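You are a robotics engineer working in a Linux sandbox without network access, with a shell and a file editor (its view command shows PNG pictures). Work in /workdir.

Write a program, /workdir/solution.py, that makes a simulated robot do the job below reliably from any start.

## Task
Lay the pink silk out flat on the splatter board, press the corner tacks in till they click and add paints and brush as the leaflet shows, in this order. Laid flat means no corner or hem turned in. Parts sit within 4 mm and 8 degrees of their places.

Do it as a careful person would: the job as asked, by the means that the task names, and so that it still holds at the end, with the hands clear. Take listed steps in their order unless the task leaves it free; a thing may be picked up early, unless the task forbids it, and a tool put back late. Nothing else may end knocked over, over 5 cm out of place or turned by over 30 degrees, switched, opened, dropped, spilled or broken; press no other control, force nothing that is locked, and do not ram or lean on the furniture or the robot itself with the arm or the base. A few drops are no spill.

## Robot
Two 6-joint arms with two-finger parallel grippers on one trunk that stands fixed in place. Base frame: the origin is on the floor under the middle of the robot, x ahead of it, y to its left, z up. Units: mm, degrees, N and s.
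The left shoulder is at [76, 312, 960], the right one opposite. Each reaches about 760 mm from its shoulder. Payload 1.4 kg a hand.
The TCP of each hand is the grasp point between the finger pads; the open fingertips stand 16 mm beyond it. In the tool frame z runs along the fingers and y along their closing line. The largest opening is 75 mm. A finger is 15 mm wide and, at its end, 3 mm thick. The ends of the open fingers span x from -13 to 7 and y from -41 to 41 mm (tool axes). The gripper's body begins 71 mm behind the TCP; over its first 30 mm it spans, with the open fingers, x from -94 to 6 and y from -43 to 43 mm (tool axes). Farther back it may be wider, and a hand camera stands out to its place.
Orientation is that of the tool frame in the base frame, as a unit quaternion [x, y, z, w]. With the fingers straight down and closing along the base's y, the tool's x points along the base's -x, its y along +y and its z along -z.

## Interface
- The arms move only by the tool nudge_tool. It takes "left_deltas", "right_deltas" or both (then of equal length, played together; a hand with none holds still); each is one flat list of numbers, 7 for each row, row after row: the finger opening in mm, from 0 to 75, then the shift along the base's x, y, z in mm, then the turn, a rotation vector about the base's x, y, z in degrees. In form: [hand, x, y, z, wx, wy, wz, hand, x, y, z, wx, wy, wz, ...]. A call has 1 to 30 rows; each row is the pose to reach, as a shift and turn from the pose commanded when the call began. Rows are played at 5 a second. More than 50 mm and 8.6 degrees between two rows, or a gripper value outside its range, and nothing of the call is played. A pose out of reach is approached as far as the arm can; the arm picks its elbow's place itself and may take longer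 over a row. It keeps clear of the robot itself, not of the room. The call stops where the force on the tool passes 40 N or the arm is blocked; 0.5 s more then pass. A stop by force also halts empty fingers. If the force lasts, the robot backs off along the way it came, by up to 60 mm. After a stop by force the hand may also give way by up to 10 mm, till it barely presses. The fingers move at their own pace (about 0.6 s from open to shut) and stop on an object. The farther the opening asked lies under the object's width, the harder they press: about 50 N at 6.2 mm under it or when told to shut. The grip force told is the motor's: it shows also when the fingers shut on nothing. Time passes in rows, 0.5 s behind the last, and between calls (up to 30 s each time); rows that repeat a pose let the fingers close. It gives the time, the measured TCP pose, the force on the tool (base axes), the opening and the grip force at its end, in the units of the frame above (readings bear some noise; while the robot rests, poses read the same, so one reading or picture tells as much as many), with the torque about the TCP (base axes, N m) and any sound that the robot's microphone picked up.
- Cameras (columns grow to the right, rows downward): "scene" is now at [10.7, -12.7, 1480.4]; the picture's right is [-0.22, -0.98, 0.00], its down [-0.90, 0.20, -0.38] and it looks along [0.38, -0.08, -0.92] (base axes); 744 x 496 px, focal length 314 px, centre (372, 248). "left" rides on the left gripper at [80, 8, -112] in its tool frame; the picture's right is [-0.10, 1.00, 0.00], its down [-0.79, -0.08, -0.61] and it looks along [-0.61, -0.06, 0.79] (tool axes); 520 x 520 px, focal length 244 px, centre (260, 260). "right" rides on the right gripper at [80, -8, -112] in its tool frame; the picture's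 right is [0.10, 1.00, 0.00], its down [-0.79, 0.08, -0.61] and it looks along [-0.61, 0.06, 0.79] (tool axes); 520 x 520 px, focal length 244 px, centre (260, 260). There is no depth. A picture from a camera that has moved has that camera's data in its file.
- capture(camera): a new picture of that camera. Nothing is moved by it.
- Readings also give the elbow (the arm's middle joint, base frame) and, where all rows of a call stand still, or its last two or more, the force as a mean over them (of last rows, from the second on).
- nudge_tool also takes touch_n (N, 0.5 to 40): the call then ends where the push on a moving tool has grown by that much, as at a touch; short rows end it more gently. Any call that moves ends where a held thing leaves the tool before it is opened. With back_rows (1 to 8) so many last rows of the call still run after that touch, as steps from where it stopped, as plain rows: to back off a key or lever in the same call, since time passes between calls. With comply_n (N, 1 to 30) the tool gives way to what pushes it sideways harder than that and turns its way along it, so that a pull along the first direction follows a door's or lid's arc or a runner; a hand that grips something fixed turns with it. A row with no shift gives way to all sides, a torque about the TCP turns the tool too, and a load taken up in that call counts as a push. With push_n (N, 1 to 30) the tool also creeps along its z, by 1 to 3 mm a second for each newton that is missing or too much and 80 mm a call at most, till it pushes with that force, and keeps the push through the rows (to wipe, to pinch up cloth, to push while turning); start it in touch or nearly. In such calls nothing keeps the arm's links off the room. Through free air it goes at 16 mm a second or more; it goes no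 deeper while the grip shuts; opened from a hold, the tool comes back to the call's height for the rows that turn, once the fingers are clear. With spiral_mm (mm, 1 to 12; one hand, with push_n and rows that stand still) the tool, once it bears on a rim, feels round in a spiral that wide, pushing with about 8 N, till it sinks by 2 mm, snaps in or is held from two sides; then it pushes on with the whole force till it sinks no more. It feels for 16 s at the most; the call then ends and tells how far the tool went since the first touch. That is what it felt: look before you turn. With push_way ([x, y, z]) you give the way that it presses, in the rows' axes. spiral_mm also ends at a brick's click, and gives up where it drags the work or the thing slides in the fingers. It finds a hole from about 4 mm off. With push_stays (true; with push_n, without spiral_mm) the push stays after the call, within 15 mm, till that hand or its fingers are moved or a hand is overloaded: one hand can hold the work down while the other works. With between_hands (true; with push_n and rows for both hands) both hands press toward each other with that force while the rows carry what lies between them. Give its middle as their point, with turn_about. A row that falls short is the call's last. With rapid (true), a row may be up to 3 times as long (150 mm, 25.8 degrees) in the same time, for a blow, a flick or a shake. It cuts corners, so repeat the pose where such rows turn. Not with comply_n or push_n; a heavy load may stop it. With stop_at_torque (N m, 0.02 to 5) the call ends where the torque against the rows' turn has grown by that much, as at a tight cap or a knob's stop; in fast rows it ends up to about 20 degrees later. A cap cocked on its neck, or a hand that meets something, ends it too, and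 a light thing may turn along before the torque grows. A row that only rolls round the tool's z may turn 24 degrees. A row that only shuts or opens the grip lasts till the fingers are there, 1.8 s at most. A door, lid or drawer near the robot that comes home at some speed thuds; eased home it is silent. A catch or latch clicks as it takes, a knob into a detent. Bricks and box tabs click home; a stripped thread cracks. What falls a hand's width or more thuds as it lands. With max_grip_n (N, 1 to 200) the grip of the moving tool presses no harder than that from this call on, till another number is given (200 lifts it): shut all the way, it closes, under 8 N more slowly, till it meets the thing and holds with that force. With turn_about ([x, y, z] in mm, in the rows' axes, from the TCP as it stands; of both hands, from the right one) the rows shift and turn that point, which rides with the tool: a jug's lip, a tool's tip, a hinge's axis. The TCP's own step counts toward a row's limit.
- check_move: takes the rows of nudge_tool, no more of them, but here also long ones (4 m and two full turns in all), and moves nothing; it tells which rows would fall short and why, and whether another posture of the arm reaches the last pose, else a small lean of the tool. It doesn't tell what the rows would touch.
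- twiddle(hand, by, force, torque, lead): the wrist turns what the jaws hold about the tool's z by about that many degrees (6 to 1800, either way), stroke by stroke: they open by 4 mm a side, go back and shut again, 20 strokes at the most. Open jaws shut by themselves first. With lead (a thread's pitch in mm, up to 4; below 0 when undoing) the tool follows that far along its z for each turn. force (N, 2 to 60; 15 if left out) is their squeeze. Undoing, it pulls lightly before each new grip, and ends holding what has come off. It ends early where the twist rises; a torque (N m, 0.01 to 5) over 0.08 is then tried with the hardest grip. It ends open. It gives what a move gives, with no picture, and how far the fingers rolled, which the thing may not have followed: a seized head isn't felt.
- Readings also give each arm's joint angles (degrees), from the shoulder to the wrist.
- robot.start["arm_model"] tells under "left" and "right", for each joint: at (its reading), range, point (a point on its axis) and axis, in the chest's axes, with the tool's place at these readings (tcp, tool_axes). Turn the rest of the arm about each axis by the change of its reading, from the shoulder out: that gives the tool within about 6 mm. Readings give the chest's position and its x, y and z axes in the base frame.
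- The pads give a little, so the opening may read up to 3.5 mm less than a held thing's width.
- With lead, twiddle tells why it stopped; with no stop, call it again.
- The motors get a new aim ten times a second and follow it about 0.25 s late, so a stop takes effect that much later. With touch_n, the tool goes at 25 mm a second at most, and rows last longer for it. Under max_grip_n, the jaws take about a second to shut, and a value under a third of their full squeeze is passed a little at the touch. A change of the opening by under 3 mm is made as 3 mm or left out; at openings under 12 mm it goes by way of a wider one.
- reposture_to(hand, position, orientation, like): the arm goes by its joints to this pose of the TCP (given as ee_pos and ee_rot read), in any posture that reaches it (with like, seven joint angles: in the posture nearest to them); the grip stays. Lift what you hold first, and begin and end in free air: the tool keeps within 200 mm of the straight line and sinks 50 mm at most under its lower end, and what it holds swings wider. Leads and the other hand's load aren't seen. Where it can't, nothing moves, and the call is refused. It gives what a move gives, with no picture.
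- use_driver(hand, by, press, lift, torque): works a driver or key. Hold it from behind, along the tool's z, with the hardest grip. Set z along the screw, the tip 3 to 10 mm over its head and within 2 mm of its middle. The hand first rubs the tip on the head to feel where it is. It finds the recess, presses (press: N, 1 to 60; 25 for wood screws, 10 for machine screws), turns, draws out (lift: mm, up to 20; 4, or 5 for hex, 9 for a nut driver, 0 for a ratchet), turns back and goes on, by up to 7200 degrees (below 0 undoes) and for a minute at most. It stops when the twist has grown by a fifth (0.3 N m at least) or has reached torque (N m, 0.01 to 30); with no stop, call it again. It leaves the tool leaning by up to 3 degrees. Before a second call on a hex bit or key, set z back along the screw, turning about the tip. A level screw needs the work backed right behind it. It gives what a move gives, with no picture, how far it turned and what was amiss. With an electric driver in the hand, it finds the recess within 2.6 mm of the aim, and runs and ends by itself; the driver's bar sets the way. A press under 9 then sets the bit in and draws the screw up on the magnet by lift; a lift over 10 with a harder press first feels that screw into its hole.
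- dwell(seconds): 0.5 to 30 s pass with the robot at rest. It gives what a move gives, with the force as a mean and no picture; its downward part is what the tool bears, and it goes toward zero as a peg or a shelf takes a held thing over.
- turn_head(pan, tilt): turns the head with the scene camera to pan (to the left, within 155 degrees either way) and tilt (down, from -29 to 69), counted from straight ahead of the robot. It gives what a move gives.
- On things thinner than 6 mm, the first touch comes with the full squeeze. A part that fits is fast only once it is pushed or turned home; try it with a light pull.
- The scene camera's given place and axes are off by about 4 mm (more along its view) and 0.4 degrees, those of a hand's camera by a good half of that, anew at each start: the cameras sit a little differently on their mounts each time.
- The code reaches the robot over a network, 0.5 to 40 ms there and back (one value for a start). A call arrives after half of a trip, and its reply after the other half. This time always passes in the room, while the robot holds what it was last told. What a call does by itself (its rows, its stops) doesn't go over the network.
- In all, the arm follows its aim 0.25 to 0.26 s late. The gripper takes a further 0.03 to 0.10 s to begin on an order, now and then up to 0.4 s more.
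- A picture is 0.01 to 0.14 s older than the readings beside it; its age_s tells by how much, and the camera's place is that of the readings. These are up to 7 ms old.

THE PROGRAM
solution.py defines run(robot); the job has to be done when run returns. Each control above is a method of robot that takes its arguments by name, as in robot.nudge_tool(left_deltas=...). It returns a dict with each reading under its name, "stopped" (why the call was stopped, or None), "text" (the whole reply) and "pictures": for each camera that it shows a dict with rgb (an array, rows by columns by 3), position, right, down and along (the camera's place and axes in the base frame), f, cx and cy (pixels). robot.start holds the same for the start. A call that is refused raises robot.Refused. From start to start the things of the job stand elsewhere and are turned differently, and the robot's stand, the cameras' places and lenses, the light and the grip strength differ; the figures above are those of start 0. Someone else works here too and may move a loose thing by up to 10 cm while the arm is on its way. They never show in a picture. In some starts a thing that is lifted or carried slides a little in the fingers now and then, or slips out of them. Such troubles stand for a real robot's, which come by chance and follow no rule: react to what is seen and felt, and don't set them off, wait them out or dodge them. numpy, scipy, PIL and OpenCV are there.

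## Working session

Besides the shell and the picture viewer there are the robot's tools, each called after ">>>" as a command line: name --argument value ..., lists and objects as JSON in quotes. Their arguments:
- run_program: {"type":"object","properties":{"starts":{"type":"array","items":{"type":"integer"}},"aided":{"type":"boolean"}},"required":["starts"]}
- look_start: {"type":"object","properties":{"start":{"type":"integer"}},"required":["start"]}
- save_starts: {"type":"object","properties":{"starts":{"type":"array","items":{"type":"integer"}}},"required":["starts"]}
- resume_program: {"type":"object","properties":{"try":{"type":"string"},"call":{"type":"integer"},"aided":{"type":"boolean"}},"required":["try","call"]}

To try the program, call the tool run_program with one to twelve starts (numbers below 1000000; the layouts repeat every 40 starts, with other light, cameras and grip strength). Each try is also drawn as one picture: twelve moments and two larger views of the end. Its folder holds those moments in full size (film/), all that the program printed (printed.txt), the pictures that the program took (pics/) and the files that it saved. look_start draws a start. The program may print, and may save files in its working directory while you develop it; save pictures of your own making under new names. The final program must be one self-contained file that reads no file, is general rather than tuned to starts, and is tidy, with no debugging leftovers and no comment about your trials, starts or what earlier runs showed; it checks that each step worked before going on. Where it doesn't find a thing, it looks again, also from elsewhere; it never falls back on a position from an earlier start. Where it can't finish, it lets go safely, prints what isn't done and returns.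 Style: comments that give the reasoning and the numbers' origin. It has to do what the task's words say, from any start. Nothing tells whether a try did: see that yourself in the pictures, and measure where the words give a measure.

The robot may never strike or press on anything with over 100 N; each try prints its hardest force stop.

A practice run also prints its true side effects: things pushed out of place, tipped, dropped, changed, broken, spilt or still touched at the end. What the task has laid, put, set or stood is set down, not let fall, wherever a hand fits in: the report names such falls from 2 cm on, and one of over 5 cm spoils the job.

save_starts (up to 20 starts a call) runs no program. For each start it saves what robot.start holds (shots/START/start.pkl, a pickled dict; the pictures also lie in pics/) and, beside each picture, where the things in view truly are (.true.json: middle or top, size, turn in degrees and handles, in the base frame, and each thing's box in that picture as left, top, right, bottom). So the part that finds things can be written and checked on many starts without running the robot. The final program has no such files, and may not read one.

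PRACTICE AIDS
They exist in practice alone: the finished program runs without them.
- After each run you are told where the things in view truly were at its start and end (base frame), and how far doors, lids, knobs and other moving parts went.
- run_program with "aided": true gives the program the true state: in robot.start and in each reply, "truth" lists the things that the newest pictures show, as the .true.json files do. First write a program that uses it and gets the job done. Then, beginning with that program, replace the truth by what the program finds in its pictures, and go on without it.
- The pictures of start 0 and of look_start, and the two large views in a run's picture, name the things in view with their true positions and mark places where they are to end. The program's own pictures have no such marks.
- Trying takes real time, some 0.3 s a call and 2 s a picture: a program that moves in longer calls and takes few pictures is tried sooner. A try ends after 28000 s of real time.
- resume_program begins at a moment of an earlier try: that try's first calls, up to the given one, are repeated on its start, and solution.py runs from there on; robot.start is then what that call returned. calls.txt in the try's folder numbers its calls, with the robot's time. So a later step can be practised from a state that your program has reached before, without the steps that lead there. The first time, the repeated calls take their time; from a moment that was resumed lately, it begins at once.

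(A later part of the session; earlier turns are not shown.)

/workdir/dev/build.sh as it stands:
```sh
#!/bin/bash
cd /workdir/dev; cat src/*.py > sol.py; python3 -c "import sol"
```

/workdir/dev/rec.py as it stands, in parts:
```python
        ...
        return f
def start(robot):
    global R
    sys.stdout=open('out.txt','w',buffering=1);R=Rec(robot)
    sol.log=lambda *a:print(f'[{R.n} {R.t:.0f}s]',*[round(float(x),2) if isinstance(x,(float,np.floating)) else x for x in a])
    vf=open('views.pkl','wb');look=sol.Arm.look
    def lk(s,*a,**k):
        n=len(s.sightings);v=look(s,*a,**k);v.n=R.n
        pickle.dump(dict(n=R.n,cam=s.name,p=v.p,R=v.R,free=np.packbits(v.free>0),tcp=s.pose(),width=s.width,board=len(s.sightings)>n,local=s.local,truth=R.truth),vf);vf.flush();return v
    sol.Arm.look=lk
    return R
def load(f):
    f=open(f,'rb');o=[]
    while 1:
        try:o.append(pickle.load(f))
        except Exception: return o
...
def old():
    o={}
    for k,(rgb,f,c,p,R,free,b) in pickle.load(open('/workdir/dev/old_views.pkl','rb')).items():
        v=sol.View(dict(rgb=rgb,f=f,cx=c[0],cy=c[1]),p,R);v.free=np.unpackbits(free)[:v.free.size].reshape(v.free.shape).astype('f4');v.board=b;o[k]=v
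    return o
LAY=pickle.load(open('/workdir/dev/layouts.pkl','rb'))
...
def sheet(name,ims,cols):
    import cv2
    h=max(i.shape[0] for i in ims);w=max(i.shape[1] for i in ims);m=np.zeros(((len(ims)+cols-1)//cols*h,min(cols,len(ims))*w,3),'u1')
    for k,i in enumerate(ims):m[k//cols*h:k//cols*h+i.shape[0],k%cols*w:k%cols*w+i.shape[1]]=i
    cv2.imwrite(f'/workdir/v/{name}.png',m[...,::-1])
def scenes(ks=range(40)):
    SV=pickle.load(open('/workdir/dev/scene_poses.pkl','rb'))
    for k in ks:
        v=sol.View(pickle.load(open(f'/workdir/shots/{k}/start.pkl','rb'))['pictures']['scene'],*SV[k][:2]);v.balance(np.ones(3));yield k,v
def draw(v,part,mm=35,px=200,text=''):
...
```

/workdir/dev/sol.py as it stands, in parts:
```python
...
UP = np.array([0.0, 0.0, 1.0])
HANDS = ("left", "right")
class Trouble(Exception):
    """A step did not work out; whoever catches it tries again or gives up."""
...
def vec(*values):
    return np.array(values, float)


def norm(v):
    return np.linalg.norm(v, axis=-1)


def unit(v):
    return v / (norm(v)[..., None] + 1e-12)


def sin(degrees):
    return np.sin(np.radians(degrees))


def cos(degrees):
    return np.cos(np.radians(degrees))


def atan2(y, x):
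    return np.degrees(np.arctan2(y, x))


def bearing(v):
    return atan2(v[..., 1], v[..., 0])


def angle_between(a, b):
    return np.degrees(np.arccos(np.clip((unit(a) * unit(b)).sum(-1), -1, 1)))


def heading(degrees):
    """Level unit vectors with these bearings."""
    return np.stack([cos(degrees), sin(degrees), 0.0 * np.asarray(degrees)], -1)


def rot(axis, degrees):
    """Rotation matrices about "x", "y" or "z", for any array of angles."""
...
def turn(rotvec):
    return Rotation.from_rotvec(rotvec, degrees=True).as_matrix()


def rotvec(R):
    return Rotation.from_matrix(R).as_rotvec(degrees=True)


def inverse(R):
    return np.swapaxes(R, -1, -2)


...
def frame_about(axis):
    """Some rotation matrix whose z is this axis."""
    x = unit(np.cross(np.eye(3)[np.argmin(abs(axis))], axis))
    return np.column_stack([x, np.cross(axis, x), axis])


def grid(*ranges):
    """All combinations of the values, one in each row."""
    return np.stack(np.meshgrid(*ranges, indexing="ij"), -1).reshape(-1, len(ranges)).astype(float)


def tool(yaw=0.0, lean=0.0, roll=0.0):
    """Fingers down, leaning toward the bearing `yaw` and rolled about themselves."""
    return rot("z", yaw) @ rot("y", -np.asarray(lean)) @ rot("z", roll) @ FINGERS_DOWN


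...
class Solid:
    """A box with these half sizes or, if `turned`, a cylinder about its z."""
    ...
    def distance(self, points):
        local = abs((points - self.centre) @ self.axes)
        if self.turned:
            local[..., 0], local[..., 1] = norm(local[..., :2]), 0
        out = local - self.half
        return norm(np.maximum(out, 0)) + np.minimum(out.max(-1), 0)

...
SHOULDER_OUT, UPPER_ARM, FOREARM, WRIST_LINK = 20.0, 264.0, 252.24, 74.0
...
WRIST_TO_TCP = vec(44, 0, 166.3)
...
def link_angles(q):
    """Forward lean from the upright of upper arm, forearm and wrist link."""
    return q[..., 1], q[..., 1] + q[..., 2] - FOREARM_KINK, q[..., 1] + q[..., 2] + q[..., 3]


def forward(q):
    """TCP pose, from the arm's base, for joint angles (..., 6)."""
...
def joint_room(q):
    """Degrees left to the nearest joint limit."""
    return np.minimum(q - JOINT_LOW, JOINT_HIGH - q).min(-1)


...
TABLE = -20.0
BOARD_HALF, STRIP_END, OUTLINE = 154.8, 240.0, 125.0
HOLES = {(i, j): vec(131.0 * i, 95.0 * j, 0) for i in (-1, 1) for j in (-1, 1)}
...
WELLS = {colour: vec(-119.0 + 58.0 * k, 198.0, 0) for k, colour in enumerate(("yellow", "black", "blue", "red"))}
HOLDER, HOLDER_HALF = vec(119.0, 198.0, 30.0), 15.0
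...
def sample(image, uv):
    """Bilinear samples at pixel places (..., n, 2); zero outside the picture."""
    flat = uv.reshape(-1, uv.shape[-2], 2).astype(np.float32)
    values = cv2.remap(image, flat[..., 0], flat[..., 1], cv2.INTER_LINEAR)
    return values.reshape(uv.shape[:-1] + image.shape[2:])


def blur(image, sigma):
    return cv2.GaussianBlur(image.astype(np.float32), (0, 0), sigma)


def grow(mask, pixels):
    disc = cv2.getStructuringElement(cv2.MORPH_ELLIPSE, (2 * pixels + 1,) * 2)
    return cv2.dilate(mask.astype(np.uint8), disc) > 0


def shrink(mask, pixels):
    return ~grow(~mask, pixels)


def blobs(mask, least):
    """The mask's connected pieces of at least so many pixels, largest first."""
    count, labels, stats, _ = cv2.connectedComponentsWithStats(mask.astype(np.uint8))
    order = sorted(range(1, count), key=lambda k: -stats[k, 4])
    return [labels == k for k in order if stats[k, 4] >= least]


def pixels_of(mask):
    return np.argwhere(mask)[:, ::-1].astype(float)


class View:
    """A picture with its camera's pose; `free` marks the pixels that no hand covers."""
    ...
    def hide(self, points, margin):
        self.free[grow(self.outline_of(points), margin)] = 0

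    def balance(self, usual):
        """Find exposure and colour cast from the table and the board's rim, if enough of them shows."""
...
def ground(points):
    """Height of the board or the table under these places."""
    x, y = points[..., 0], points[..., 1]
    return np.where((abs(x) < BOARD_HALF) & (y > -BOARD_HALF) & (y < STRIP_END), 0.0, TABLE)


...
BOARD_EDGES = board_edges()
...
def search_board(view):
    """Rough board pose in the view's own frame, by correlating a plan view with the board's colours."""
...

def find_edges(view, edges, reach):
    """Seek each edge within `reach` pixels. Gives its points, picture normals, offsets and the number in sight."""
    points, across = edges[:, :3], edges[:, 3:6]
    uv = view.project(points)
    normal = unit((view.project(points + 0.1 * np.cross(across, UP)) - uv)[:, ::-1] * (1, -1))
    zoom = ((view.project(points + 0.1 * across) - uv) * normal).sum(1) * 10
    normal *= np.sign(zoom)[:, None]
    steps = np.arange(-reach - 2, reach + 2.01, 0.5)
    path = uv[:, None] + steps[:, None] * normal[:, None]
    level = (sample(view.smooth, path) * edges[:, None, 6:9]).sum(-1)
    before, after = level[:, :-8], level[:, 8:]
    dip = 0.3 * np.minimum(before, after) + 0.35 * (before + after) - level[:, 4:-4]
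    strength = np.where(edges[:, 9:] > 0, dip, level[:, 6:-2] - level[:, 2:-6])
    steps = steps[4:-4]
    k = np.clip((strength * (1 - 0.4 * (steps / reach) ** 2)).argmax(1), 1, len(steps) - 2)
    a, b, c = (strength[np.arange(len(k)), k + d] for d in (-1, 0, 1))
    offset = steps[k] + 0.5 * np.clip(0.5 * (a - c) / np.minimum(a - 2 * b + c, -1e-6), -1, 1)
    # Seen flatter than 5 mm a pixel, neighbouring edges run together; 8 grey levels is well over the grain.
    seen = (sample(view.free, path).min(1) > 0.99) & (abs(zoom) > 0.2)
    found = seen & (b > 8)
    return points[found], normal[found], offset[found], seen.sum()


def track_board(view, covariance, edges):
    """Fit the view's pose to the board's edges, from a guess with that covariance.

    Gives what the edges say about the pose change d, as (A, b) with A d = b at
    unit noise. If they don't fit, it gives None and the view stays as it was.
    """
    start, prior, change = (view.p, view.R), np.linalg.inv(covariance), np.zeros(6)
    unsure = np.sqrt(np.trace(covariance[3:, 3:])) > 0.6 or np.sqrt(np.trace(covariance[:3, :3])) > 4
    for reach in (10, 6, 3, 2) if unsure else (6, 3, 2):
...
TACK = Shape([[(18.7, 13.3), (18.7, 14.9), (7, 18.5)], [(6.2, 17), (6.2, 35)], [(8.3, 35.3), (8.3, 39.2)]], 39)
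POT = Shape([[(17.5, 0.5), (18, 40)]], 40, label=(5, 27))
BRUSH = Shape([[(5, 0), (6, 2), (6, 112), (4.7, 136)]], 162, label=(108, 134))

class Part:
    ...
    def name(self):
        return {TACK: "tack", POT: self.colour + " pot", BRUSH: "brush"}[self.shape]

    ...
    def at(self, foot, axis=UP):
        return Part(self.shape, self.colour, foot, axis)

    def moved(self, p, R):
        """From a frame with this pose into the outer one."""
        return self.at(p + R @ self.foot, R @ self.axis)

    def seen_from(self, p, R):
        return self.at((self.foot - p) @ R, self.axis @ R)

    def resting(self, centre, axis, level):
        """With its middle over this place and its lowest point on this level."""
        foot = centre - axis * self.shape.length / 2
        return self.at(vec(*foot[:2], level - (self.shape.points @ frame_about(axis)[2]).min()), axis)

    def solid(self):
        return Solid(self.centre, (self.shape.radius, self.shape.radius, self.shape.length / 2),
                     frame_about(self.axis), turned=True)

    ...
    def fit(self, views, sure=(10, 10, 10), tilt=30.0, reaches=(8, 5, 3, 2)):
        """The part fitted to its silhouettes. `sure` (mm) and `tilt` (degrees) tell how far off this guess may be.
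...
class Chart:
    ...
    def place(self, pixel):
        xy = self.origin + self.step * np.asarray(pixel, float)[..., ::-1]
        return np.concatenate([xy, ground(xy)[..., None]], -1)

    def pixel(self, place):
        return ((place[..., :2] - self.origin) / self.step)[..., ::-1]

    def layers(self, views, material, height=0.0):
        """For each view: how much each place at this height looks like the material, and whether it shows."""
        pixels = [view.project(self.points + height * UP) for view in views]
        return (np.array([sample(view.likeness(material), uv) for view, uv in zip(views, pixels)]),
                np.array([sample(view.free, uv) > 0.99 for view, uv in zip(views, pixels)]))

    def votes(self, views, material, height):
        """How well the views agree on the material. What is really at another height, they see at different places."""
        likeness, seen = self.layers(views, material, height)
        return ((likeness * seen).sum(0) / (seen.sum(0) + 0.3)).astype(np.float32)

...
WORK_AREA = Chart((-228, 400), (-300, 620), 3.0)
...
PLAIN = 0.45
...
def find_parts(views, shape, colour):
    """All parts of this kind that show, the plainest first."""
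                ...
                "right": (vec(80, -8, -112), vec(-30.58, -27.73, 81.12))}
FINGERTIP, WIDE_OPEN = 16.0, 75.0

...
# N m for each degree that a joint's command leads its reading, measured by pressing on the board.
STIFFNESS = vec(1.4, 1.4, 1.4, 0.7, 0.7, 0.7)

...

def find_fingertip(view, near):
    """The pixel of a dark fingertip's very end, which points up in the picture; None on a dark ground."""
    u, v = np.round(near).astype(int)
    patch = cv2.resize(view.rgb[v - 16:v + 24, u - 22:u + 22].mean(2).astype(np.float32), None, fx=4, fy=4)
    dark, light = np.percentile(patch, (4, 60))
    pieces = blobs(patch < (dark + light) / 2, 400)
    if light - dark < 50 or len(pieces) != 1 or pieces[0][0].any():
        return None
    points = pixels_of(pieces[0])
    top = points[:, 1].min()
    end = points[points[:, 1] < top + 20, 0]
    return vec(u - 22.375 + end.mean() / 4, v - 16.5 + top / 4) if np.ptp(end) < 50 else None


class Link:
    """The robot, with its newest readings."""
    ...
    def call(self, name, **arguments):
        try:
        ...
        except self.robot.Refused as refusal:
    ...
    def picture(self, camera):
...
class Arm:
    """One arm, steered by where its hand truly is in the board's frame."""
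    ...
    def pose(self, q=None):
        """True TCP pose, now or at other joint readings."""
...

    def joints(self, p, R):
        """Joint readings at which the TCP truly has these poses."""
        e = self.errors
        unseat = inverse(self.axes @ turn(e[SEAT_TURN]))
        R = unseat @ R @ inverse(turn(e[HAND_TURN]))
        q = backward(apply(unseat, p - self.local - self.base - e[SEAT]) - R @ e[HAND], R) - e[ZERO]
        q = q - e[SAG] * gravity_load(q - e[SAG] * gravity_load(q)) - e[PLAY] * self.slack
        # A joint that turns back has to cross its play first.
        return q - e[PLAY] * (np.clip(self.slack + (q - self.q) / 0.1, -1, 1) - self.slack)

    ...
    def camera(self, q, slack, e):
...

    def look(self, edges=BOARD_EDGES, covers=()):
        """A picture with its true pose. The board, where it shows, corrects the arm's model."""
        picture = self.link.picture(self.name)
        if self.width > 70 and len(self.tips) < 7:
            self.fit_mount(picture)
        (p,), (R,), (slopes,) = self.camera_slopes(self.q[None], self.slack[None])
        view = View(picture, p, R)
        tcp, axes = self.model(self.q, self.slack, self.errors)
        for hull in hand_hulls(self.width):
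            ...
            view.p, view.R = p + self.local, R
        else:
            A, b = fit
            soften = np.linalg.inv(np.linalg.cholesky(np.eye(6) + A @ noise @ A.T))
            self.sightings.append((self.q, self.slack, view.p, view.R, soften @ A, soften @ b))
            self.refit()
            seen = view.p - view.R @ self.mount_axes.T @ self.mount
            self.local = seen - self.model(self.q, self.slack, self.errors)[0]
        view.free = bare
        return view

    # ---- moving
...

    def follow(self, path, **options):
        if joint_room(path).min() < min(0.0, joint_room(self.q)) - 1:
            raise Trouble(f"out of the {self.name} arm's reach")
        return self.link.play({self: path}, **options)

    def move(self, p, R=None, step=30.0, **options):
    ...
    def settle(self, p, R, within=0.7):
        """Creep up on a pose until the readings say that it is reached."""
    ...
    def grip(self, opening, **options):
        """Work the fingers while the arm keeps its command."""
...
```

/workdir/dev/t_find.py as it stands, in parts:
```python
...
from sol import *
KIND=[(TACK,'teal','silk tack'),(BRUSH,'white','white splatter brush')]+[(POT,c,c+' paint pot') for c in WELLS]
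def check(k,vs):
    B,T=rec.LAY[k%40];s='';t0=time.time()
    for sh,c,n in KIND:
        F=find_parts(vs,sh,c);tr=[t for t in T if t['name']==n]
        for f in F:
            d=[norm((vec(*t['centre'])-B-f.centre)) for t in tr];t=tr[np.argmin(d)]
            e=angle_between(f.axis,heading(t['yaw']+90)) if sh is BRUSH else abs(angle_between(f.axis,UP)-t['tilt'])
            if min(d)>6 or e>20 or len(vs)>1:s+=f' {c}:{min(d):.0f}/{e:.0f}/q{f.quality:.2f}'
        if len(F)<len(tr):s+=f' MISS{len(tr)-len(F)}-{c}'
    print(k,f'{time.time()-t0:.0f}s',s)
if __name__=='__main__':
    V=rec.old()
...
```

```bash
cd /workdir; python3 - <<'E'
p='dev/src/30_parts.py';s=open(p).read()
s=s.replace('label=(108, 134))','label=(108, 140))')
open(p,'w').write(s)
p='dev/src/40_arm.py';s=open(p).read()
s=s.replace('STIFFNESS = vec(1.4, 1.4, 1.4, 0.7, 0.7, 0.7)','STIFFNESS = vec(1.4, 1.4, 1.4, 0.22, 0.22, 0.22)')
s=s.replace('''        view.free = bare
        return view
''','''        view.balance(self.gain)
        view.free, self.gain = bare, view.gain
        return view
''')
s=s.replace("def look(self, edges=BOARD_EDGES, covers=()):","def look(self, covers):").replace("track_board(view, covariance, edges)","track_board(view, covariance)")
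s=s.replace('''    def joints(self, p, R):''','''    def balls(self, q, opening):
        """Centres (n, balls, 3) and radii of balls that cover hand and arm at n joint readings."""
        p, R = self.pose(q)
        hand, (a, b, c) = hand_balls(opening), link_angles(q)
        outward = heading(q[:, 0]) @ self.axes.T
        chain = [p - R @ WRIST_TO_TCP]
        for lean, length, count in ((c, WRIST_LINK, 1), (b, FOREARM, 4), (a, UPPER_ARM / 4, 1)):
            for _ in range(count):
                chain.append(chain[-1] - length / count * (sin(lean)[:, None] * outward + cos(lean)[:, None] * UP))
        return (np.concatenate([p[:, None] + hand[:, :3] @ inverse(R), np.stack(chain, 1)], 1),
                np.r_[hand[:, 3], [LINK_RADIUS] * len(chain)])

    def joints(self, p, R):''')
s=s.replace('FINGERTIP, WIDE_OPEN = 16.0, 75.0','FINGERTIP, WIDE_OPEN, LINK_RADIUS = 16.0, 75.0, 48.0')
s=s.replace('''def find_fingertip(''','''def hand_balls(opening):
    """The hand as balls, rows of centre (tool frame) and radius: fingers, slide, motor, camera strut, camera."""
    balls = []
    for z in (14.3, 9, 3, -5, -15, -28, -42, -58):
        back, thick = (np.interp(z, (-66, -30, FINGERTIP), sizes) for sizes in ((-88, -42, -9), (20, 12, 3.5)))
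        for x in np.linspace(back + thick / 2, 7 - thick / 2, 3 if z > -20 else 4):
            balls += [(x, side * (opening + thick) / 2, z, 0.55 * thick) for side in (-1, 1)]
    return np.vstack([balls, grid((-78, -44, -10), (-30, 0, 30), [-87], [22]), (-44, 0, -125, 38),
                      (15, 0, -118, 14), (45, 0, -118, 14), (86, 0, -120, 26)])


def find_fingertip(''')
open(p,'w').write(s)
p='dev/src/20_board.py';s=open(p).read()
s=s.replace("def track_board(view, covariance, edges):","def track_board(view, covariance):").replace("find_edges(view, edges, reach)\n        if len","find_edges(view, BOARD_EDGES, reach)\n        if len")
open(p,'w').write(s)
E
cat > dev/src/50_room.py <<'E'
# ---------------------------------------------------------------- the room

# Joint angles at which an arm waits: drawn in, high, and swung out of the head camera's way.
PARKED = {"left": vec(55, 0, 100, 75, 0, 0), "right": vec(-55, 0, 100, 75, 0, 0)}
# From this far up a hand comes down on a part; it clears the 40 mm pots, and the camera sees the whole part.
HOVER = 50.0
# The fingers' opening around each kind of part: some 10 mm a side wider than what they take.
OPENING = {TACK: 36.0, POT: 54.0, BRUSH: 30.0}


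def joint_line(a, b):
    """Rows from a to b in joint space, eased at both ends and short enough for nudge_tool with friction added."""
    p, R = forward(np.linspace(a, b, 21))
    count = int(20 * max(norm(np.diff(p, axis=0)).max() / 38, norm(rotvec(R[1:] @ inverse(R[:-1]))).max() / 6.3)) + 1
    return a + np.outer(np.r_[np.arange(0.5, count), count] / count, b - a)


def grasps(part):
    """Ways to hold the part, as its poses in the tool frame, each with a cost.

    The fingers always close across its axis; `lean` is the angle between them and that axis.
    Leaning forward is cheaper than back, as the part then shows in front of the camera.
    """
    # Where on the axis it is taken, and how far past the TCP that point sits: a tack by its
    # head, a pot by its lid, the brush between the notches of its rest.
    holds = {TACK: ((37, 6),), POT: ((29, 4), (31, 11)), BRUSH: ((60, 12), (75, 9), (90, 12))}[part.shape]
    for height, depth in holds:
        for lean in range(-135, 136, 5):
            axis = -vec(sin(lean), 0, cos(lean))
            yield part.at(vec(0, 0, depth) - height * axis, axis), abs(lean - 10) / 40 + (lean < 0) + depth / 10


def holding(held, place, spins):
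    """Hand poses, spun about the part's axis, that put the held part in this place."""
    R = frame_about(place.axis) @ rot("z", spins) @ frame_about(held.axis).T
    return place.foot - R @ held.foot, R


def away(R):
    """As near to straight up as open fingers can leave a part without brushing it."""
    return unit(UP - R[..., :, 1] * R[..., 2:, 1])


class Room:
    """What stands where, and how the arms get about among it."""

    def __init__(self, arms):
        self.arms = arms
        middle, axes = sum(arm.base for arm in arms) / 2, arms[0].axes
        # The plate that both arms stand on, as the head camera shows it.
        self.plate = Solid(middle - 82 * UP, (145, 440, 10), axes)
        self.fixtures = [Solid((0, 0, TABLE - 500), (2000, 2000, 500)),
                         Solid((0, (STRIP_END - BOARD_HALF) / 2, -50), (BOARD_HALF, (STRIP_END + BOARD_HALF) / 2, 50))]
        self.holder = Solid(HOLDER - HOLDER_HALF * UP, [HOLDER_HALF] * 3)
        self.block, self.rest, self.loose, self.placed = [], [], [], []
        self.bare = self.to_leaflet = None

    def chart(self, views):
        """Find the bare table, the leaflet and the tack block."""
        likeness, seen = WORK_AREA.layers(views, "table")
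        on_table = WORK_AREA.points[..., 2] == TABLE
        bare = (blur((likeness * seen).max(0), 1) > 0.5) & on_table
        self.bare = WORK_AREA.depth(bare)
        # Behind the board, whatever hides a patch of table wider than two pots counts as the leaflet.
        hidden = grow(shrink(~bare & (WORK_AREA.points[..., 0] > BOARD_HALF + 15), 13), 14)
        leaflet = np.any(blobs(hidden, 1500) + [~on_table & bare], 0)
        self.to_leaflet = cv2.distanceTransform(np.uint8(~leaflet), cv2.DIST_L2, 5).clip(0, 200) * WORK_AREA.step
        wood = shrink((WORK_AREA.votes(views, "wood", 18) > 0.4) & on_table, 2)
        for patch in blobs(wood, 400)[:1]:
            corners = WORK_AREA.place(cv2.boxPoints(cv2.minAreaRect(np.float32(pixels_of(grow(patch, 2))))))
            sides = np.diff(corners[:3, :2], axis=0)
            self.block = [Solid((*corners.mean(0)[:2], TABLE), (*norm(sides) / 2, 18), rot("z", bearing(sides[0])))]

    def note_rest(self, brush):
        """A brush that lies well off the table is on its rest, whose notches hold it 33 and 117 mm from its end."""
        if not self.rest and brush.centre[2] > ground(brush.centre) + 10:
            axes = rot("z", bearing(brush.axis))
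            self.rest = [Solid((*(brush.foot + along * brush.axis)[:2], TABLE), half, axes)
                         for along, half in ((33, (6, 15, 15)), (117, (6, 15, 15)), (75, (50, 16, 4)))]

    def other(self, arm):
        return self.arms[arm is self.arms[0]]

    def mask(self, view, own=None):
        """Mark what the robot itself hides in this view."""
        view.hide(self.plate.corners(), 2)
        for arm in self.arms:
            if arm is not own:
                (centres,), radii = arm.balls(arm.q[None], arm.width)
                for centre, radius in zip(centres, radii):
                    view.hide(Solid(centre, [radius + 2] * 3, turned=True).corners(), 0)

    def clearance(self, arm, q, opening, ignore=None, held=None):
        """At n joint readings: mm left to the table and board, and mm left to everything else."""
        centres, radii = arm.balls(q, opening)
        if held:
            p, R = arm.pose(q)
            along = held.foot + np.outer(np.linspace(0.1, 0.9, 7) * held.shape.length, held.axis)
            centres = np.concatenate([centres, p[:, None] + along @ inverse(R)], 1)
            radii = np.r_[radii, [held.shape.radius] * len(along)]
        below = np.min([(solid.distance(centres) - radii).min(1) for solid in self.fixtures], 0)
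        pixels = np.clip(WORK_AREA.pixel(centres), 0, vec(*self.to_leaflet.shape[::-1]) - 1)
        gaps = [np.maximum(sample(self.to_leaflet, pixels), centres[..., 2] - LEAFLET_TOP)]
        middle = centres.mean((0, 1))
        extent = norm(centres - middle).max() + 100
        parts = [part.solid() for part in self.loose + self.placed if part is not ignore]
        gaps += [solid.distance(centres) for solid in [self.plate, self.holder] + self.block + self.rest + parts
                 if solid.distance(middle) < extent]
        other = self.other(arm)
        (others,), sizes = other.balls(other.q[None], other.width)
        # Every fourth ball of its fingers is enough with 15 mm added.
        gaps += [norm(centres - centre) - size - 15 for k, (centre, size) in enumerate(zip(others, sizes))
                 if (size > 20 or k % 4 == 0) and norm(centre - middle) < extent]
        return below, (np.min(gaps, 0) - radii).min(1)

    def route(self, arm, goal, ignore=None):
        """Joint rows to the goal: straight if that is clear, else by the shortest detour that is."""
        def vias(q):
            p, R = arm.pose(q)
            drawn_in = np.r_[q[0], PARKED[arm.name][1:5], q[5]]
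            shifted = arm.joints(p + np.array([(0, 0, 50), (0, 0, 120), (70, 0, 40), (-70, 0, 40)]), R[None])
            return [q, *shifted[joint_room(shifted) > 0], *(q + share * (drawn_in - q) for share in (0.25, 0.5, 1))]

        def gap(path):
            return np.min(self.clearance(arm, path, max(arm.width, arm.opening), ignore, arm.held))

        # Moving fast, the hand strays by up to 10 mm; where an end of the way is tighter, that has to do.
        enough, best = min(18.0, gap(np.array([arm.q, goal])) - 2), (-np.inf, None)
        ways = [np.array([arm.q, a, b, goal]) for a in vias(arm.q) for b in vias(goal)]
        for way in sorted(ways, key=lambda way: norm(np.diff(way, axis=0)).sum()):
            path = np.vstack([joint_line(a, b) for a, b in zip(way, way[1:]) if norm(a - b) > 0] + [goal])
            best = max(best, (gap(path), path), key=lambda entry: entry[0])
            if best[0] >= enough:
                break
        if best[0] < min(enough, 5):
            raise Trouble(f"no clear way for the {arm.name} arm")
        return best[1]

    def costs(self, arm, p, R, opening, ignore=None):
        """How awkward each hand pose is, with the way down to it; infinite if it can't be had."""
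        q = arm.joints(p + away(R) * vec(0, HOVER / 2, HOVER)[:, None, None], R)
        room = joint_room(q).min(0)
        cost, fits = np.full(len(p), np.inf), room > 0.5
        if fits.any():
            q = q[:, fits]
            below, beside = np.reshape(self.clearance(arm, q.reshape(-1, 6), opening, ignore), (2, 3, -1)).min(1)
            twist = (q[0, :, 4] / 60) ** 2 + (q[0, :, 5] / 110) ** 2
            cost[fits] = np.where((below > 0.5) & (beside > 0.5),
                                  12 / (room[fits] + 2) + 6 / (abs(below) + 2) + 30 / (abs(beside) + 1) + twist, np.inf)
        return cost

    def best_pose(self, arm, held, place, ignore=None, ask=False):
        """The least awkward hand pose that has the held part in this place: cost, position, axes."""
        p, R = holding(held, place, np.arange(0, 360, 5 if ask else 10))
        cost = self.costs(arm, p, R, OPENING[held.shape], ignore)
        # The robot keeps farther from its own plate than it need, so it has the last word.
        while ask and cost.min() < np.inf and not arm.allowed(p[cost.argmin()], R[cost.argmin()]):
            cost[cost.argmin()] = np.inf
        return cost.min(), p[cost.argmin()], R[cost.argmin()]

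    def stopovers(self, part):
        """Places to set the part down on its way, to change hands or grip."""
        free, spots = self.bare.copy(), []
        for other in self.loose:
            free = np.minimum(free, other.solid().distance(WORK_AREA.points + 20 * UP))
        while free.max() > 30 and len(spots) < 8:
            spots.append(WORK_AREA.place(cv2.minMaxLoc(np.float32(free))[3]))
            free[norm(WORK_AREA.points - spots[-1]) < 70] *= 0.01
        if part.shape is POT:
            return [part.at(spot) for spot in spots]
        if part.shape is BRUSH:
            lying = [part.resting(spot, heading(way), TABLE) for spot in spots for way in range(0, 360, 45)]
            ends = np.linspace(0, BRUSH.length, 9)
            return [place for place in lying
                    if sample(self.bare, WORK_AREA.pixel(place.foot + np.outer(ends, place.axis))).min() > 15]
        # A tack stands safely in an empty hole; one that has fallen over may have to be leant first.
        holes = [part.at(hole + TACK_LOOSE * UP) for hole in HOLES.values()
                 if all(norm(hole - other.centre) > 45 for other in self.loose + self.placed)]
        leaning = [part.resting(spot, sin(35) * heading(way) + cos(35) * UP, TABLE)
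                   for spot in spots[:4] for way in range(0, 360, 90)]
        return holes + leaning * bool(part.axis[2] < 0.5)

    def plan(self, part, goal):
        """The first leg of the least awkward way to get the part to the goal: arm, grasp and where to."""
        holds = [(arm, held, cost) for arm in self.arms for held, cost in grasps(part)]

        def rate(place):
            return [self.best_pose(arm, held, place, part)[0] + cost / 2 for arm, held, cost in holds]

        places = [part, goal]
        rates = np.array([rate(place) for place in places])
        if rates.sum(0).min() > 3 * REGRIP:
            places += self.stopovers(part)
            rates = np.array([*rates, *(rate(place) for place in places[2:])])
        legs = (rates[:, None] + rates).min(2) + REGRIP
        remaining = np.where(np.arange(len(places)) == 1, 0, np.inf)
        for _ in range(2):
            remaining = np.minimum(remaining, (legs + remaining).min(1))
        total = (legs[0] + remaining)[1:]
        if total.min() == np.inf:
            raise Trouble(f"no hand can take the {part.name} to its place")
        stop = total.argmin() + 1
        arm, held, _ = holds[(rates[0] + rates[stop]).argmin()]
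        return total.min(), arm, held, places[stop]

    def viewpoint(self, arm, aim, distance, yaw=0, lean=10, roll=0):
        """Joint angles from which the hand's camera sees the aim, with the hand turned about as wished."""
        toward = bearing(aim - arm.base)
        turns = grid(np.arange(-90, 91, 15) + toward, np.arange(-10, 76, 8), np.arange(-60, 61, 30) + roll)
        R = tool(*turns.T)
        p = aim - R @ (arm.mount + distance * CLEAR_SIGHT)
        q = arm.joints(p, R)
        cost = norm(rotvec(R @ tool(toward + yaw, lean, roll).T)) + 100 / (abs(joint_room(q)) + 1)
        order = [k for k in np.argsort(cost) if joint_room(q[k]) > 2][:300]
        if order:
            clear = np.min(self.clearance(arm, q[order], WIDE_OPEN), 0) > 25
            if clear.any():
                return q[order[clear.argmax()]]
        return None


E
python3 - <<'E'
p='/workdir/dev/src/50_room.py';s=open(p).read()
s=s.replace('''BRUSH: 30.0}
''','''BRUSH: 30.0}
# The leaflet stands 265 mm high on the table.
LEAFLET_TOP = 250.0
# The middle of what the hand leaves free in its camera's picture, in tool axes.
CLEAR_SIGHT = unit(vec(-0.25, 0, 1))
# What setting a part down and taking it again costs, on the scale of Room.costs, where an easy pose has 2.
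REGRIP = 6.0
TACK_LOOSE = -5.0
''')
open(p,'w').write(s)
p='/workdir/dev/src/40_arm.py';s=open(p).read()
s=s.replace('''    def follow(self, path''','''    def allowed(self, p, R):
        """Whether the robot's own guard lets the hand come down to this pose."""
        above, goal = self.joints(np.array([p + 50 * UP, p]), R)
        way_p, way_R = forward(np.vstack([np.linspace(self.command, above, 6), goal]))
        rows = np.c_[[self.opening] * 6, way_p[1:] - way_p[0], rotvec(way_R[1:] @ way_R[0].T)]
        text = self.link.robot.check_move(**{self.name + "_deltas": rows.ravel().tolist()})["text"]
        return "6" not in text.split("(")[0]

    def follow(self, path''')
open(p,'w').write(s)
E
cat > dev/t_plan.py <<'E'
import sys,time;sys.path.insert(0,'/workdir/dev')
import rec,sol,pickle,cv2
from sol import *
class L:pass
def make(k,v):
    B,T=rec.LAY[k];l=L();l.reply=pickle.load(open(f'/workdir/shots/{k}/start.pkl','rb'))
    arms=[Arm(l,n) for n in HANDS]
    for a in arms:a.base=a.base-B
    room=Room(arms);room.mask(v);room.chart([v])
    for a in arms:a.q=PARKED[a.name]
    rng=np.random.default_rng(k)
    for t in T:
        n=t['name']
        if 'centre' not in t:continue
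        c=vec(*t['centre'])-B
        if 'pot' in n:room.loose.append(Part(POT,n.split()[0],c-20*UP))
        if n=='silk tack':ax=sin(t['tilt'])*heading(rng.uniform(0,360))+cos(t['tilt'])*UP;room.loose.append(Part(TACK,'teal',c-19.5*ax,ax))
        if 'white' in n:ax=heading(t['yaw']+90);room.loose.append(Part(BRUSH,'white',c-81*ax,ax));room.note_rest(room.loose[-1])
        if 'block' in n:room.seen=room.block;room.block=[Solid(c,(55,55,9),rot('z',t['yaw']))]
    return room
if __name__=='__main__':
  ims=[]
  for k,v in rec.scenes([int(a) for a in sys.argv[1:]] or range(40)):
    room=make(k,v);s='';t0=time.time();H=[(1,-1),(-1,-1),(1,1),(-1,1)]
    ims.append(np.uint8(np.dstack([(room.to_leaflet==0)*255,np.clip(room.bare*5+80*(room.bare>0),0,255),(room.seen[0].distance(WORK_AREA.points)<0)*255 if room.seen else 0*room.bare]))[::-1,::-1][::2,::2])
    room.to_leaflet=np.float32(Solid((400,40,0),(215,210,500)).distance(WORK_AREA.points))
    for part in sorted(room.loose,key=lambda p:([TACK,POT,BRUSH].index(p.shape),p.foot[0])):
        goal=part.at(HOLES[H.pop(0)]-12*UP if part.shape is TACK else WELLS[part.colour]-10*UP if part.shape is POT else HOLDER-25*UP)
        s+=' |'+part.colour[:3]
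        for leg in range(3):
            try:c,arm,held,to=room.plan(part,goal)
            except Trouble:s+=' XXXX';break
            s+=f' {arm.name[0]}{atan2(-held.axis[0],-held.axis[2]):.0f}'+(f'({c:.0f})' if leg==0 else '')
            room.loose.remove(part);part=to;room.loose.append(part)
            if to is goal:break
        room.loose.remove(part);room.placed.append(goal)
    print(k,f'{time.time()-t0:.0f}s',s,flush=True)
  rec.sheet('b',ims,10)
E
dev/build.sh; timeout 550 python3 dev/t_plan.py 0 14 26
```

```text
0 12s  |tea r45(11) |tea l40(12) |tea r50(12) |tea l55(12) |red l25(10) |yel l10(10) |blu l30(10) |bla l40(11) |whi XXXX
14 11s  |tea r50(12) |tea r5(10) |tea l45(11) |tea l10(10) |bla l10(10) |blu l10(10) |red l25(10) |yel l55(13) |whi XXXX
26 12s  |tea l-35(18) |tea l-10(14) |tea l45(11) |tea l-20(13) |red l-30(15) |blu l5(10) |yel l-20(13) |bla l-15(13) |whi l85(19)
```

```bash
cd /workdir; cat > dev/src/60_job.py <<'E'
# ----------------------------------------------------------------- the job

# Views of the board with the joints well spread, to fit an arm's errors: aim, distance, yaw, lean, roll.
CALIBRATION = (((-20, 60), 290, 0, 5, 0), ((0, 120), 260, 25, 20, -40), ((-40, 0), 240, -30, 15, 50),
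               ((20, 60), 250, 0, 40, 0), ((-60, 100), 240, -60, 25, 20), ((-60, -40), 240, 60, 25, -20))
# Places that between them show the table beside the wooden strip.
SURVEY = ((-130, 290), (-120, 450), (30, 450), (180, 370), (40, 300))
# How deep each part sits in its seat when it is home.
SEAT_DEPTH = {TACK: 12.5, POT: 10.0, BRUSH: 25.0}


class Robot:
    """Both arms and the head, looking and moving about the room."""

    def __init__(self, robot):
        self.link = Link(robot)
        self.left, self.right = self.arms = [Arm(self.link, name) for name in HANDS]
        self.head = self.room = None
        self.head_gain = np.ones(3)

    def find_board(self):
        for arm in self.arms:
            arm.follow(joint_line(arm.q, PARKED[arm.name]))
        for pan, tilt in ((0, 58), (-20, 52), (20, 52)):
            self.link.call("turn_head", pan=pan, tilt=tilt)
            view = View(self.link.picture("scene"))
            p, R = view.p, view.R
            origin, axes = search_board(view)
            view.p, view.R = axes.T @ (p - origin), axes.T @ R
            if track_board(view, np.diag([40, 40, 30, 0.3, 0.3, 4.0]) ** 2):
                break
        else:
            raise Trouble("the splatter board is not to be seen")
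        self.head = (view.p, view.R)
        axes = rot("z", rotvec(view.R @ R.T)[2])
        for arm in self.arms:
            arm.base, arm.axes = view.p + axes @ (arm.base - p), axes
        self.room = Room(self.arms)
        self.room.chart([self.overview()])

    def calibrate(self, arm):
        side = 1 if arm is self.left else -1
        for aim, distance, yaw, lean, roll in CALIBRATION:
            self.look_at(arm, vec(*aim, 0), distance, side * yaw, lean, side * roll)
        if len(arm.sightings) < 3:
            raise Trouble(f"the {arm.name} hand's camera does not find the board")

    def overview(self):
        view = View(self.link.picture("scene"), *self.head)
        self.room.mask(view)
        view.balance(self.head_gain)
        self.head_gain = view.gain
        return view

    def look(self, arm):
        parts = self.room.loose + self.room.placed + [a.held.moved(*a.pose()) for a in self.arms if a.held]
        view = arm.look([self.room.holder.corners()] + [part.solid().corners() for part in parts])
        self.room.mask(view, arm)
        return view

    def look_at(self, arm, aim, distance, *posture):
        """A list with the view, or an empty one if the hand can't get there."""
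        q = self.room.viewpoint(arm, aim, distance, *posture)
        if q is None:
            return []
        arm.opening = WIDE_OPEN
        self.travel(arm, q)
        return [self.look(arm)]

    def travel(self, arm, q, ignore=None):
        for _ in range(2):
            if arm.follow(self.room.route(arm, q, ignore)):
                return
        raise Trouble(f"the {arm.name} arm was stopped on its way")

    def park(self, arm):
        if abs(arm.q - PARKED[arm.name]).max() > 3:
            self.travel(arm, PARKED[arm.name])


class Assembly:
    """Finding the small parts and putting them in their seats."""

    def __init__(self, robot):
        self.robot, self.room = robot, robot.room

    def survey(self, twist=0):
        """Look over the table and note all loose parts; `twist` (degrees) shows them from other sides."""
        robot, room = self.robot, self.room
        for arm in robot.arms:
            robot.park(arm)
        views = [robot.overview()]
        for aim in SURVEY:
            views += robot.look_at(robot.left, vec(*aim, TABLE), 260, twist, 5, twist)
        room.chart(views)
        kinds = [(TACK, "teal"), (BRUSH, "white")] + [(POT, colour) for colour in WELLS]
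        found = [part for shape, colour in kinds for part in find_parts(views, shape, colour)]
        room.loose = [part for part in found if all(norm(part.centre - done.centre) > 15 for done in room.placed)]
        for part in room.loose:
            log("found", part)
            if part.shape is BRUSH:
                room.note_rest(part)

    def sight_held(self, arm, views):
        """Measure how the part sits in the fingers."""
        guess = arm.held.moved(*arm.pose())
        seen = guess.fit(views, (4, 4, 4), 6)
        log("held", seen, "moved", seen.foot - guess.foot, angle_between(seen.axis, guess.axis), arm.width)
        if seen.quality > PLAIN:
            arm.held = seen.seen_from(*arm.pose())

    def pick(self, arm, part, held):
        robot, room = self.robot, self.room
        robot.park(room.other(arm))
        cost, p, R = room.best_pose(arm, held, part, part, ask=True)
        if cost == np.inf:
            raise Trouble(f"the {part.name} is out of reach")
        arm.opening = OPENING[part.shape]
        robot.travel(arm, arm.joints(p + HOVER * away(R), R), part)
        for height in (HOVER, 22):
            arm.settle(p + height * away(R), R, 3 if height == HOVER else 1)
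            seen = part.fit([robot.look(arm)], (8, 8, 1.5), 3)
            log("before pick", seen, seen.foot - part.foot)
            if seen.quality < PLAIN:
                raise Trouble(f"the {part.name} is no longer where it was")
            part.foot, part.axis = seen.foot, seen.axis
            p, R = nearest_hold(held, part, R)
        arm.move(p, R, step=8)
        arm.settle(p, R, 1)
        log("at pick", arm.pose()[0] - p, arm.force)
        arm.grip(0)
        log("gripped", arm.width, arm.pose()[0] - p, part)
        arm.held = part.seen_from(*arm.pose())
        room.loose.remove(part)
        arm.move(p + 25 * UP, R, step=8)
        arm.move(p + HOVER * away(R), R)
        self.sight_held(arm, [robot.look(arm)])

    def place(self, arm, goal, mouth):
        robot, room = self.robot, self.room
        cost, p, R = room.best_pose(arm, arm.held, goal, ask=True)
        above = goal.at(vec(*goal.foot[:2], mouth), goal.axis)
        p, R = nearest_hold(arm.held, above, R)
        robot.travel(arm, arm.joints(p + 35 * UP, R))
        self.sight_held(arm, [robot.look(arm)])
        for height in (12, 4):
            p, R = nearest_hold(arm.held, above, R)
            arm.move(p + height * UP, R, step=8)
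            self.sight_held(arm, [robot.look(arm)])
        p, R = nearest_hold(arm.held, above, R)
        arm.settle(p + 2 * UP, R)
        p, R = nearest_hold(arm.held, goal, R)
        arm.touching = True
        arm.move(p, R, step=3)
        log("down", arm.pose()[0] - p, arm.force, arm.held.moved(*arm.pose()))
        return p, R

    def release(self, arm):
        p, R = arm.pose()
        part, arm.held = arm.held.moved(p, R), None
        arm.grip(OPENING[part.shape])
        arm.move(p + 25 * away(R), R, step=10)
        arm.touching = False
        arm.move(p + HOVER * away(R), R)
        seen = part.fit([self.robot.look(arm)], (3, 3, 3), 5)
        log("released", seen)
        return seen
E
python3 - <<'E'
p='/workdir/dev/src/50_room.py';s=open(p).read()
s=s.replace('''def away(R):''','''def nearest_hold(held, place, R):
    """Of those poses, the one that is turned least from R."""
    axis = R @ held.axis
    R = turn(unit(np.cross(axis, place.axis)) * angle_between(axis, place.axis)) @ R
    return place.foot - R @ held.foot, R


def away(R):''')
open(p,'w').write(s)
p='/workdir/dev/rec.py';s=open(p).read()
s=s.replace('''    sol.log=lambda *a:print(f'[{R.n} {R.t:.0f}s]',*[round(float(x),2) if isinstance(x,(float,np.floating)) else x for x in a])
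''','''    import os
    R.k=int(os.getcwd().split('start')[-1].split('_')[0]);R.B=LAY[R.k%40][0]
    sol.log=lambda *a:print(f'[{R.n} {R.t:.0f}s]',*[fmt(x) for x in a])
    ov=sol.Robot.overview
    def o(s):
        v=ov(s);v.n=R.n;pickle.dump(dict(n=R.n,cam='scene',p=v.p,R=v.R,free=np.packbits(v.free>0),gain=v.gain,truth=R.truth),vf);vf.flush();return v
    sol.Robot.overview=o
''')
s=s.replace("local=s.local,truth","local=s.local,gain=v.gain,held=s.held and (s.held.foot,s.held.axis),truth").replace("v.x=x;","v.x=x;v.gain=x.get('gain',v.gain);")
s=s.replace('''def start(robot):''','''def fmt(x):
    if isinstance(x,sol.Part):
        s=f'<{x.name} {x.centre} tilt {sol.angle_between(x.axis,sol.UP):.0f}@{sol.bearing(x.axis):.0f} q{x.quality:.2f}'
        T=[t for t in R.truth or [] if x.name.split()[-1]==t['name'].split()[-1] and (x.shape is not sol.POT or x.colour in t['name'])]
        if T:
            t=min(T,key=lambda t:sol.norm(t['centre']-R.B-x.centre));s+=f" err {x.centre-(t['centre']-R.B)} t{t['tilt']}"
        return s+'>'
    return round(float(x),2) if isinstance(x,(float,np.floating)) else x
def start(robot):''')
open(p,'w').write(s)
E
dev/build.sh; cat > solution.py <<'E'
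import sys,os,pickle,traceback; sys.path.insert(0,'/workdir/dev')
import rec,sol
from sol import *
def run(robot):
    robot=rec.start(robot);log=sol.log
    try:
        r=Robot(robot);r.find_board();r.calibrate(r.left);A=Assembly(r);A.survey();room=r.room
        for h in ((1,1),(-1,1)):
            part=sorted([p for p in room.loose if p.shape is TACK],key=lambda p:-p.foot[0])[0]
            goal=part.at(HOLES[h]-12.5*UP);c,arm,held,to=room.plan(part,goal);log(c,arm.name,atan2(-held.axis[0],-held.axis[2]),to is goal)
            A.pick(arm,part,held);p,R=A.place(arm,part.at(HOLES[h]-7*UP),0)
            for F in (3,6,10,14,18,22,26):
                arm.push=-UP*F;z=arm.pose()[0][2];arm.follow(np.tile(arm.joints(vec(*p[:2],z-1),R),(3,1)))
                log(F,arm.pose()[0]-p,arm.force,arm.held.moved(*arm.pose()))
                if 'click' in r.link.reply['text']:log(list(r.link.reply));break
            arm.push=0*UP;arm.follow(np.tile(arm.joints(arm.pose()[0]+UP*F*.1,R),(4,1)));log('eased',arm.pose()[0]-p,arm.force)
            room.placed.append(A.release(arm))
        for col in ('red','black'):
            part=[p for p in room.loose if p.colour==col][0]
            goal=part.at(WELLS[col]-10*UP);c,arm,held,to=room.plan(part,goal);log(c,arm.name,atan2(-held.axis[0],-held.axis[2]),to is goal)
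            A.pick(arm,part,held);A.place(arm,goal,0);room.placed.append(A.release(arm))
        r.park(arm)
    except Exception: log(traceback.format_exc()[-700:])
E
```

```text
(no output)
```

>>> run_program --starts '[1,8,20]' --aided true

```text
start 1: the program ran to its end; ended at 77 s after 64 calls; force stops 0; side effects: tack is still touched; picture: runs/015_start1/film.png
truly, at the start (base frame, mm): pink silk middle [413.0, -391.0, 757.0], its own corners [[439.0, -329.0, 740.0], [452.0, -459.0, 740.0], [343.0, -491.0, 740.0], [347.0, -278.0, 742.0]], 43% lying open; splatter board top [450.0, -90.0, 760.0], turned -90.0 degrees; red paint pot middle [544.0, 197.0, 760.0], turned -78.0 degrees; blue paint pot middle [614.0, 269.0, 760.0], turned -70.0 degrees; black paint pot middle [479.0, 217.0, 760.0], turned -177.0 degrees; yellow paint pot middle [549.0, 267.0, 760.0], turned -92.0 degrees; white splatter brush middle [426.0, 385.0, 754.0], turned -94.0 degrees; silk tack middle [621.0, 368.0, 759.0], turned -79.0 degrees; silk tack middle [451.0, 283.0, 759.0], turned 42.0 degrees; silk tack middle [288.0, 192.0, 764.0], turned 179.0 degrees; silk tack middle [289.0, 370.0, 759.0], turned -43.0 degrees; brush rest middle [420.0, 386.0, 747.0], turned -94.0 degrees; tack block middle [331.0, 252.0, 749.0], turned -87.0 degrees
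truly, at the end (base frame, mm): pink silk middle [413.0, -391.0, 757.0], its own corners [[439.0, -329.0, 740.0], [452.0, -459.0, 740.0], [343.0, -491.0, 740.0], [347.0, -278.0, 742.0]], 43% lying open; splatter board top [450.0, -90.0, 760.0], turned -90.0 degrees; red paint pot middle [544.0, 197.0, 760.0], turned -78.0 degrees; black paint pot middle [479.0, 217.0, 760.0], turned -177.0 degrees; silk tack middle [581.0, 5.0, 768.0], turned -106.0 degrees; silk tack middle [288.0, 192.0, 764.0], turned 179.0 degrees; splatter board leaflet middle [773.0, -47.0, 873.0], turned -107.0 degrees; tack block middle [331.0, 252.0, 749.0], turned -87.0 degrees

start 8: the program ran to its end; ended at 147 s after 132 calls; force stops 0; side effects: none; picture: runs/015_start8/film.png
truly, at the start (base frame, mm): pink silk middle [363.0, -341.0, 757.0], its own corners [[389.0, -279.0, 740.0], [402.0, -409.0, 740.0], [293.0, -441.0, 740.0], [297.0, -228.0, 742.0]], 43% lying open; splatter board top [400.0, -40.0, 760.0], turned -90.0 degrees; red paint pot middle [242.0, 426.0, 760.0], turned -167.0 degrees; blue paint pot middle [504.0, 349.0, 760.0], turned 61.0 degrees; black paint pot middle [430.0, 283.0, 760.0], turned 164.0 degrees; yellow paint pot middle [558.0, 220.0, 760.0], turned -23.0 degrees; white splatter brush middle [403.0, 418.0, 754.0], turned -89.0 degrees; silk tack middle [354.0, 213.0, 757.0], turned -54.0 degrees; silk tack middle [408.0, 357.0, 759.0], turned -134.0 degrees; silk tack middle [227.0, 365.0, 756.0], turned -20.0 degrees; silk tack middle [482.0, 477.0, 759.0], turned -93.0 degrees; tack block middle [290.0, 313.0, 749.0], turned -96.0 degrees; brush rest middle [397.0, 419.0, 747.0], turned -89.0 degrees
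truly, at the end (base frame, mm): pink silk middle [363.0, -341.0, 757.0], its own corners [[389.0, -279.0, 740.0], [402.0, -409.0, 740.0], [293.0, -441.0, 740.0], [297.0, -228.0, 742.0]], 43% lying open; splatter board top [400.0, -40.0, 760.0], turned -90.0 degrees; red paint pot middle [469.0, 164.0, 780.0], turned 15.0 degrees; blue paint pot middle [504.0, 349.0, 760.0], turned 61.0 degrees; black paint pot middle [430.0, 283.0, 760.0], turned 164.0 degrees; yellow paint pot middle [558.0, 220.0, 760.0], turned -23.0 degrees; white splatter brush middle [403.0, 418.0, 754.0], turned -89.0 degrees; silk tack middle [354.0, 213.0, 757.0], turned -54.0 degrees; silk tack middle [269.0, 55.0, 768.0], turned 136.0 degrees; silk tack middle [531.0, 55.0, 768.0], turned -143.0 degrees; tack block middle [290.0, 313.0, 749.0], turned -96.0 degrees; brush rest middle [397.0, 419.0, 747.0], turned -89.0 degrees; splatter board leaflet middle [756.0, -14.0, 873.0], turned -82.0 degrees

start 20: the program ran to its end; ended at 73 s after 61 calls; force stops 0; side effects: tack is still touched; picture: runs/015_start20/film.png
truly, at the start (base frame, mm): pink silk middle [463.0, -341.0, 757.0], its own corners [[489.0, -279.0, 740.0], [502.0, -408.0, 740.0], [393.0, -440.0, 740.0], [397.0, -228.0, 742.0]], 43% lying open; splatter board top [500.0, -40.0, 760.0], turned -90.0 degrees; red paint pot middle [698.0, 334.0, 760.0], turned 122.0 degrees; blue paint pot middle [321.0, 208.0, 760.0], turned 152.0 degrees; black paint pot middle [364.0, 406.0, 760.0], turned -75.0 degrees; yellow paint pot middle [587.0, 226.0, 760.0], turned -67.0 degrees; white splatter brush middle [605.0, 438.0, 754.0], turned -93.0 degrees; silk tack middle [542.0, 306.0,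 759.0], turned 174.0 degrees; silk tack middle [466.0, 457.0, 759.0], turned -72.0 degrees; silk tack middle [421.0, 213.0, 757.0], turned -75.0 degrees; silk tack middle [494.0, 227.0, 756.0], turned 55.0 degrees; tack block middle [390.0, 305.0, 749.0], turned -90.0 degrees; brush rest middle [599.0, 439.0, 747.0], turned -93.0 degrees
truly, at the end (base frame, mm): pink silk middle [463.0, -341.0, 757.0], its own corners [[489.0, -279.0, 740.0], [502.0, -408.0, 740.0], [393.0, -440.0, 740.0], [397.0, -228.0, 742.0]], 43% lying open; splatter board top [500.0, -40.0, 760.0], turned -90.0 degrees; blue paint pot middle [321.0, 208.0, 760.0], turned 152.0 degrees; yellow paint pot middle [587.0, 226.0, 760.0], turned -67.0 degrees; silk tack middle [625.0, 57.0, 779.0], turned 159.0 degrees; silk tack middle [466.0, 457.0, 759.0], turned -72.0 degrees; silk tack middle [421.0, 213.0, 757.0], turned -75.0 degrees; silk tack middle [494.0, 227.0, 756.0], turned 55.0 degrees; splatter board leaflet middle [800.0, 40.0, 873.0], turned -88.0 degrees; tack block middle [390.0, 305.0, 749.0], turned -90.0 degrees
```

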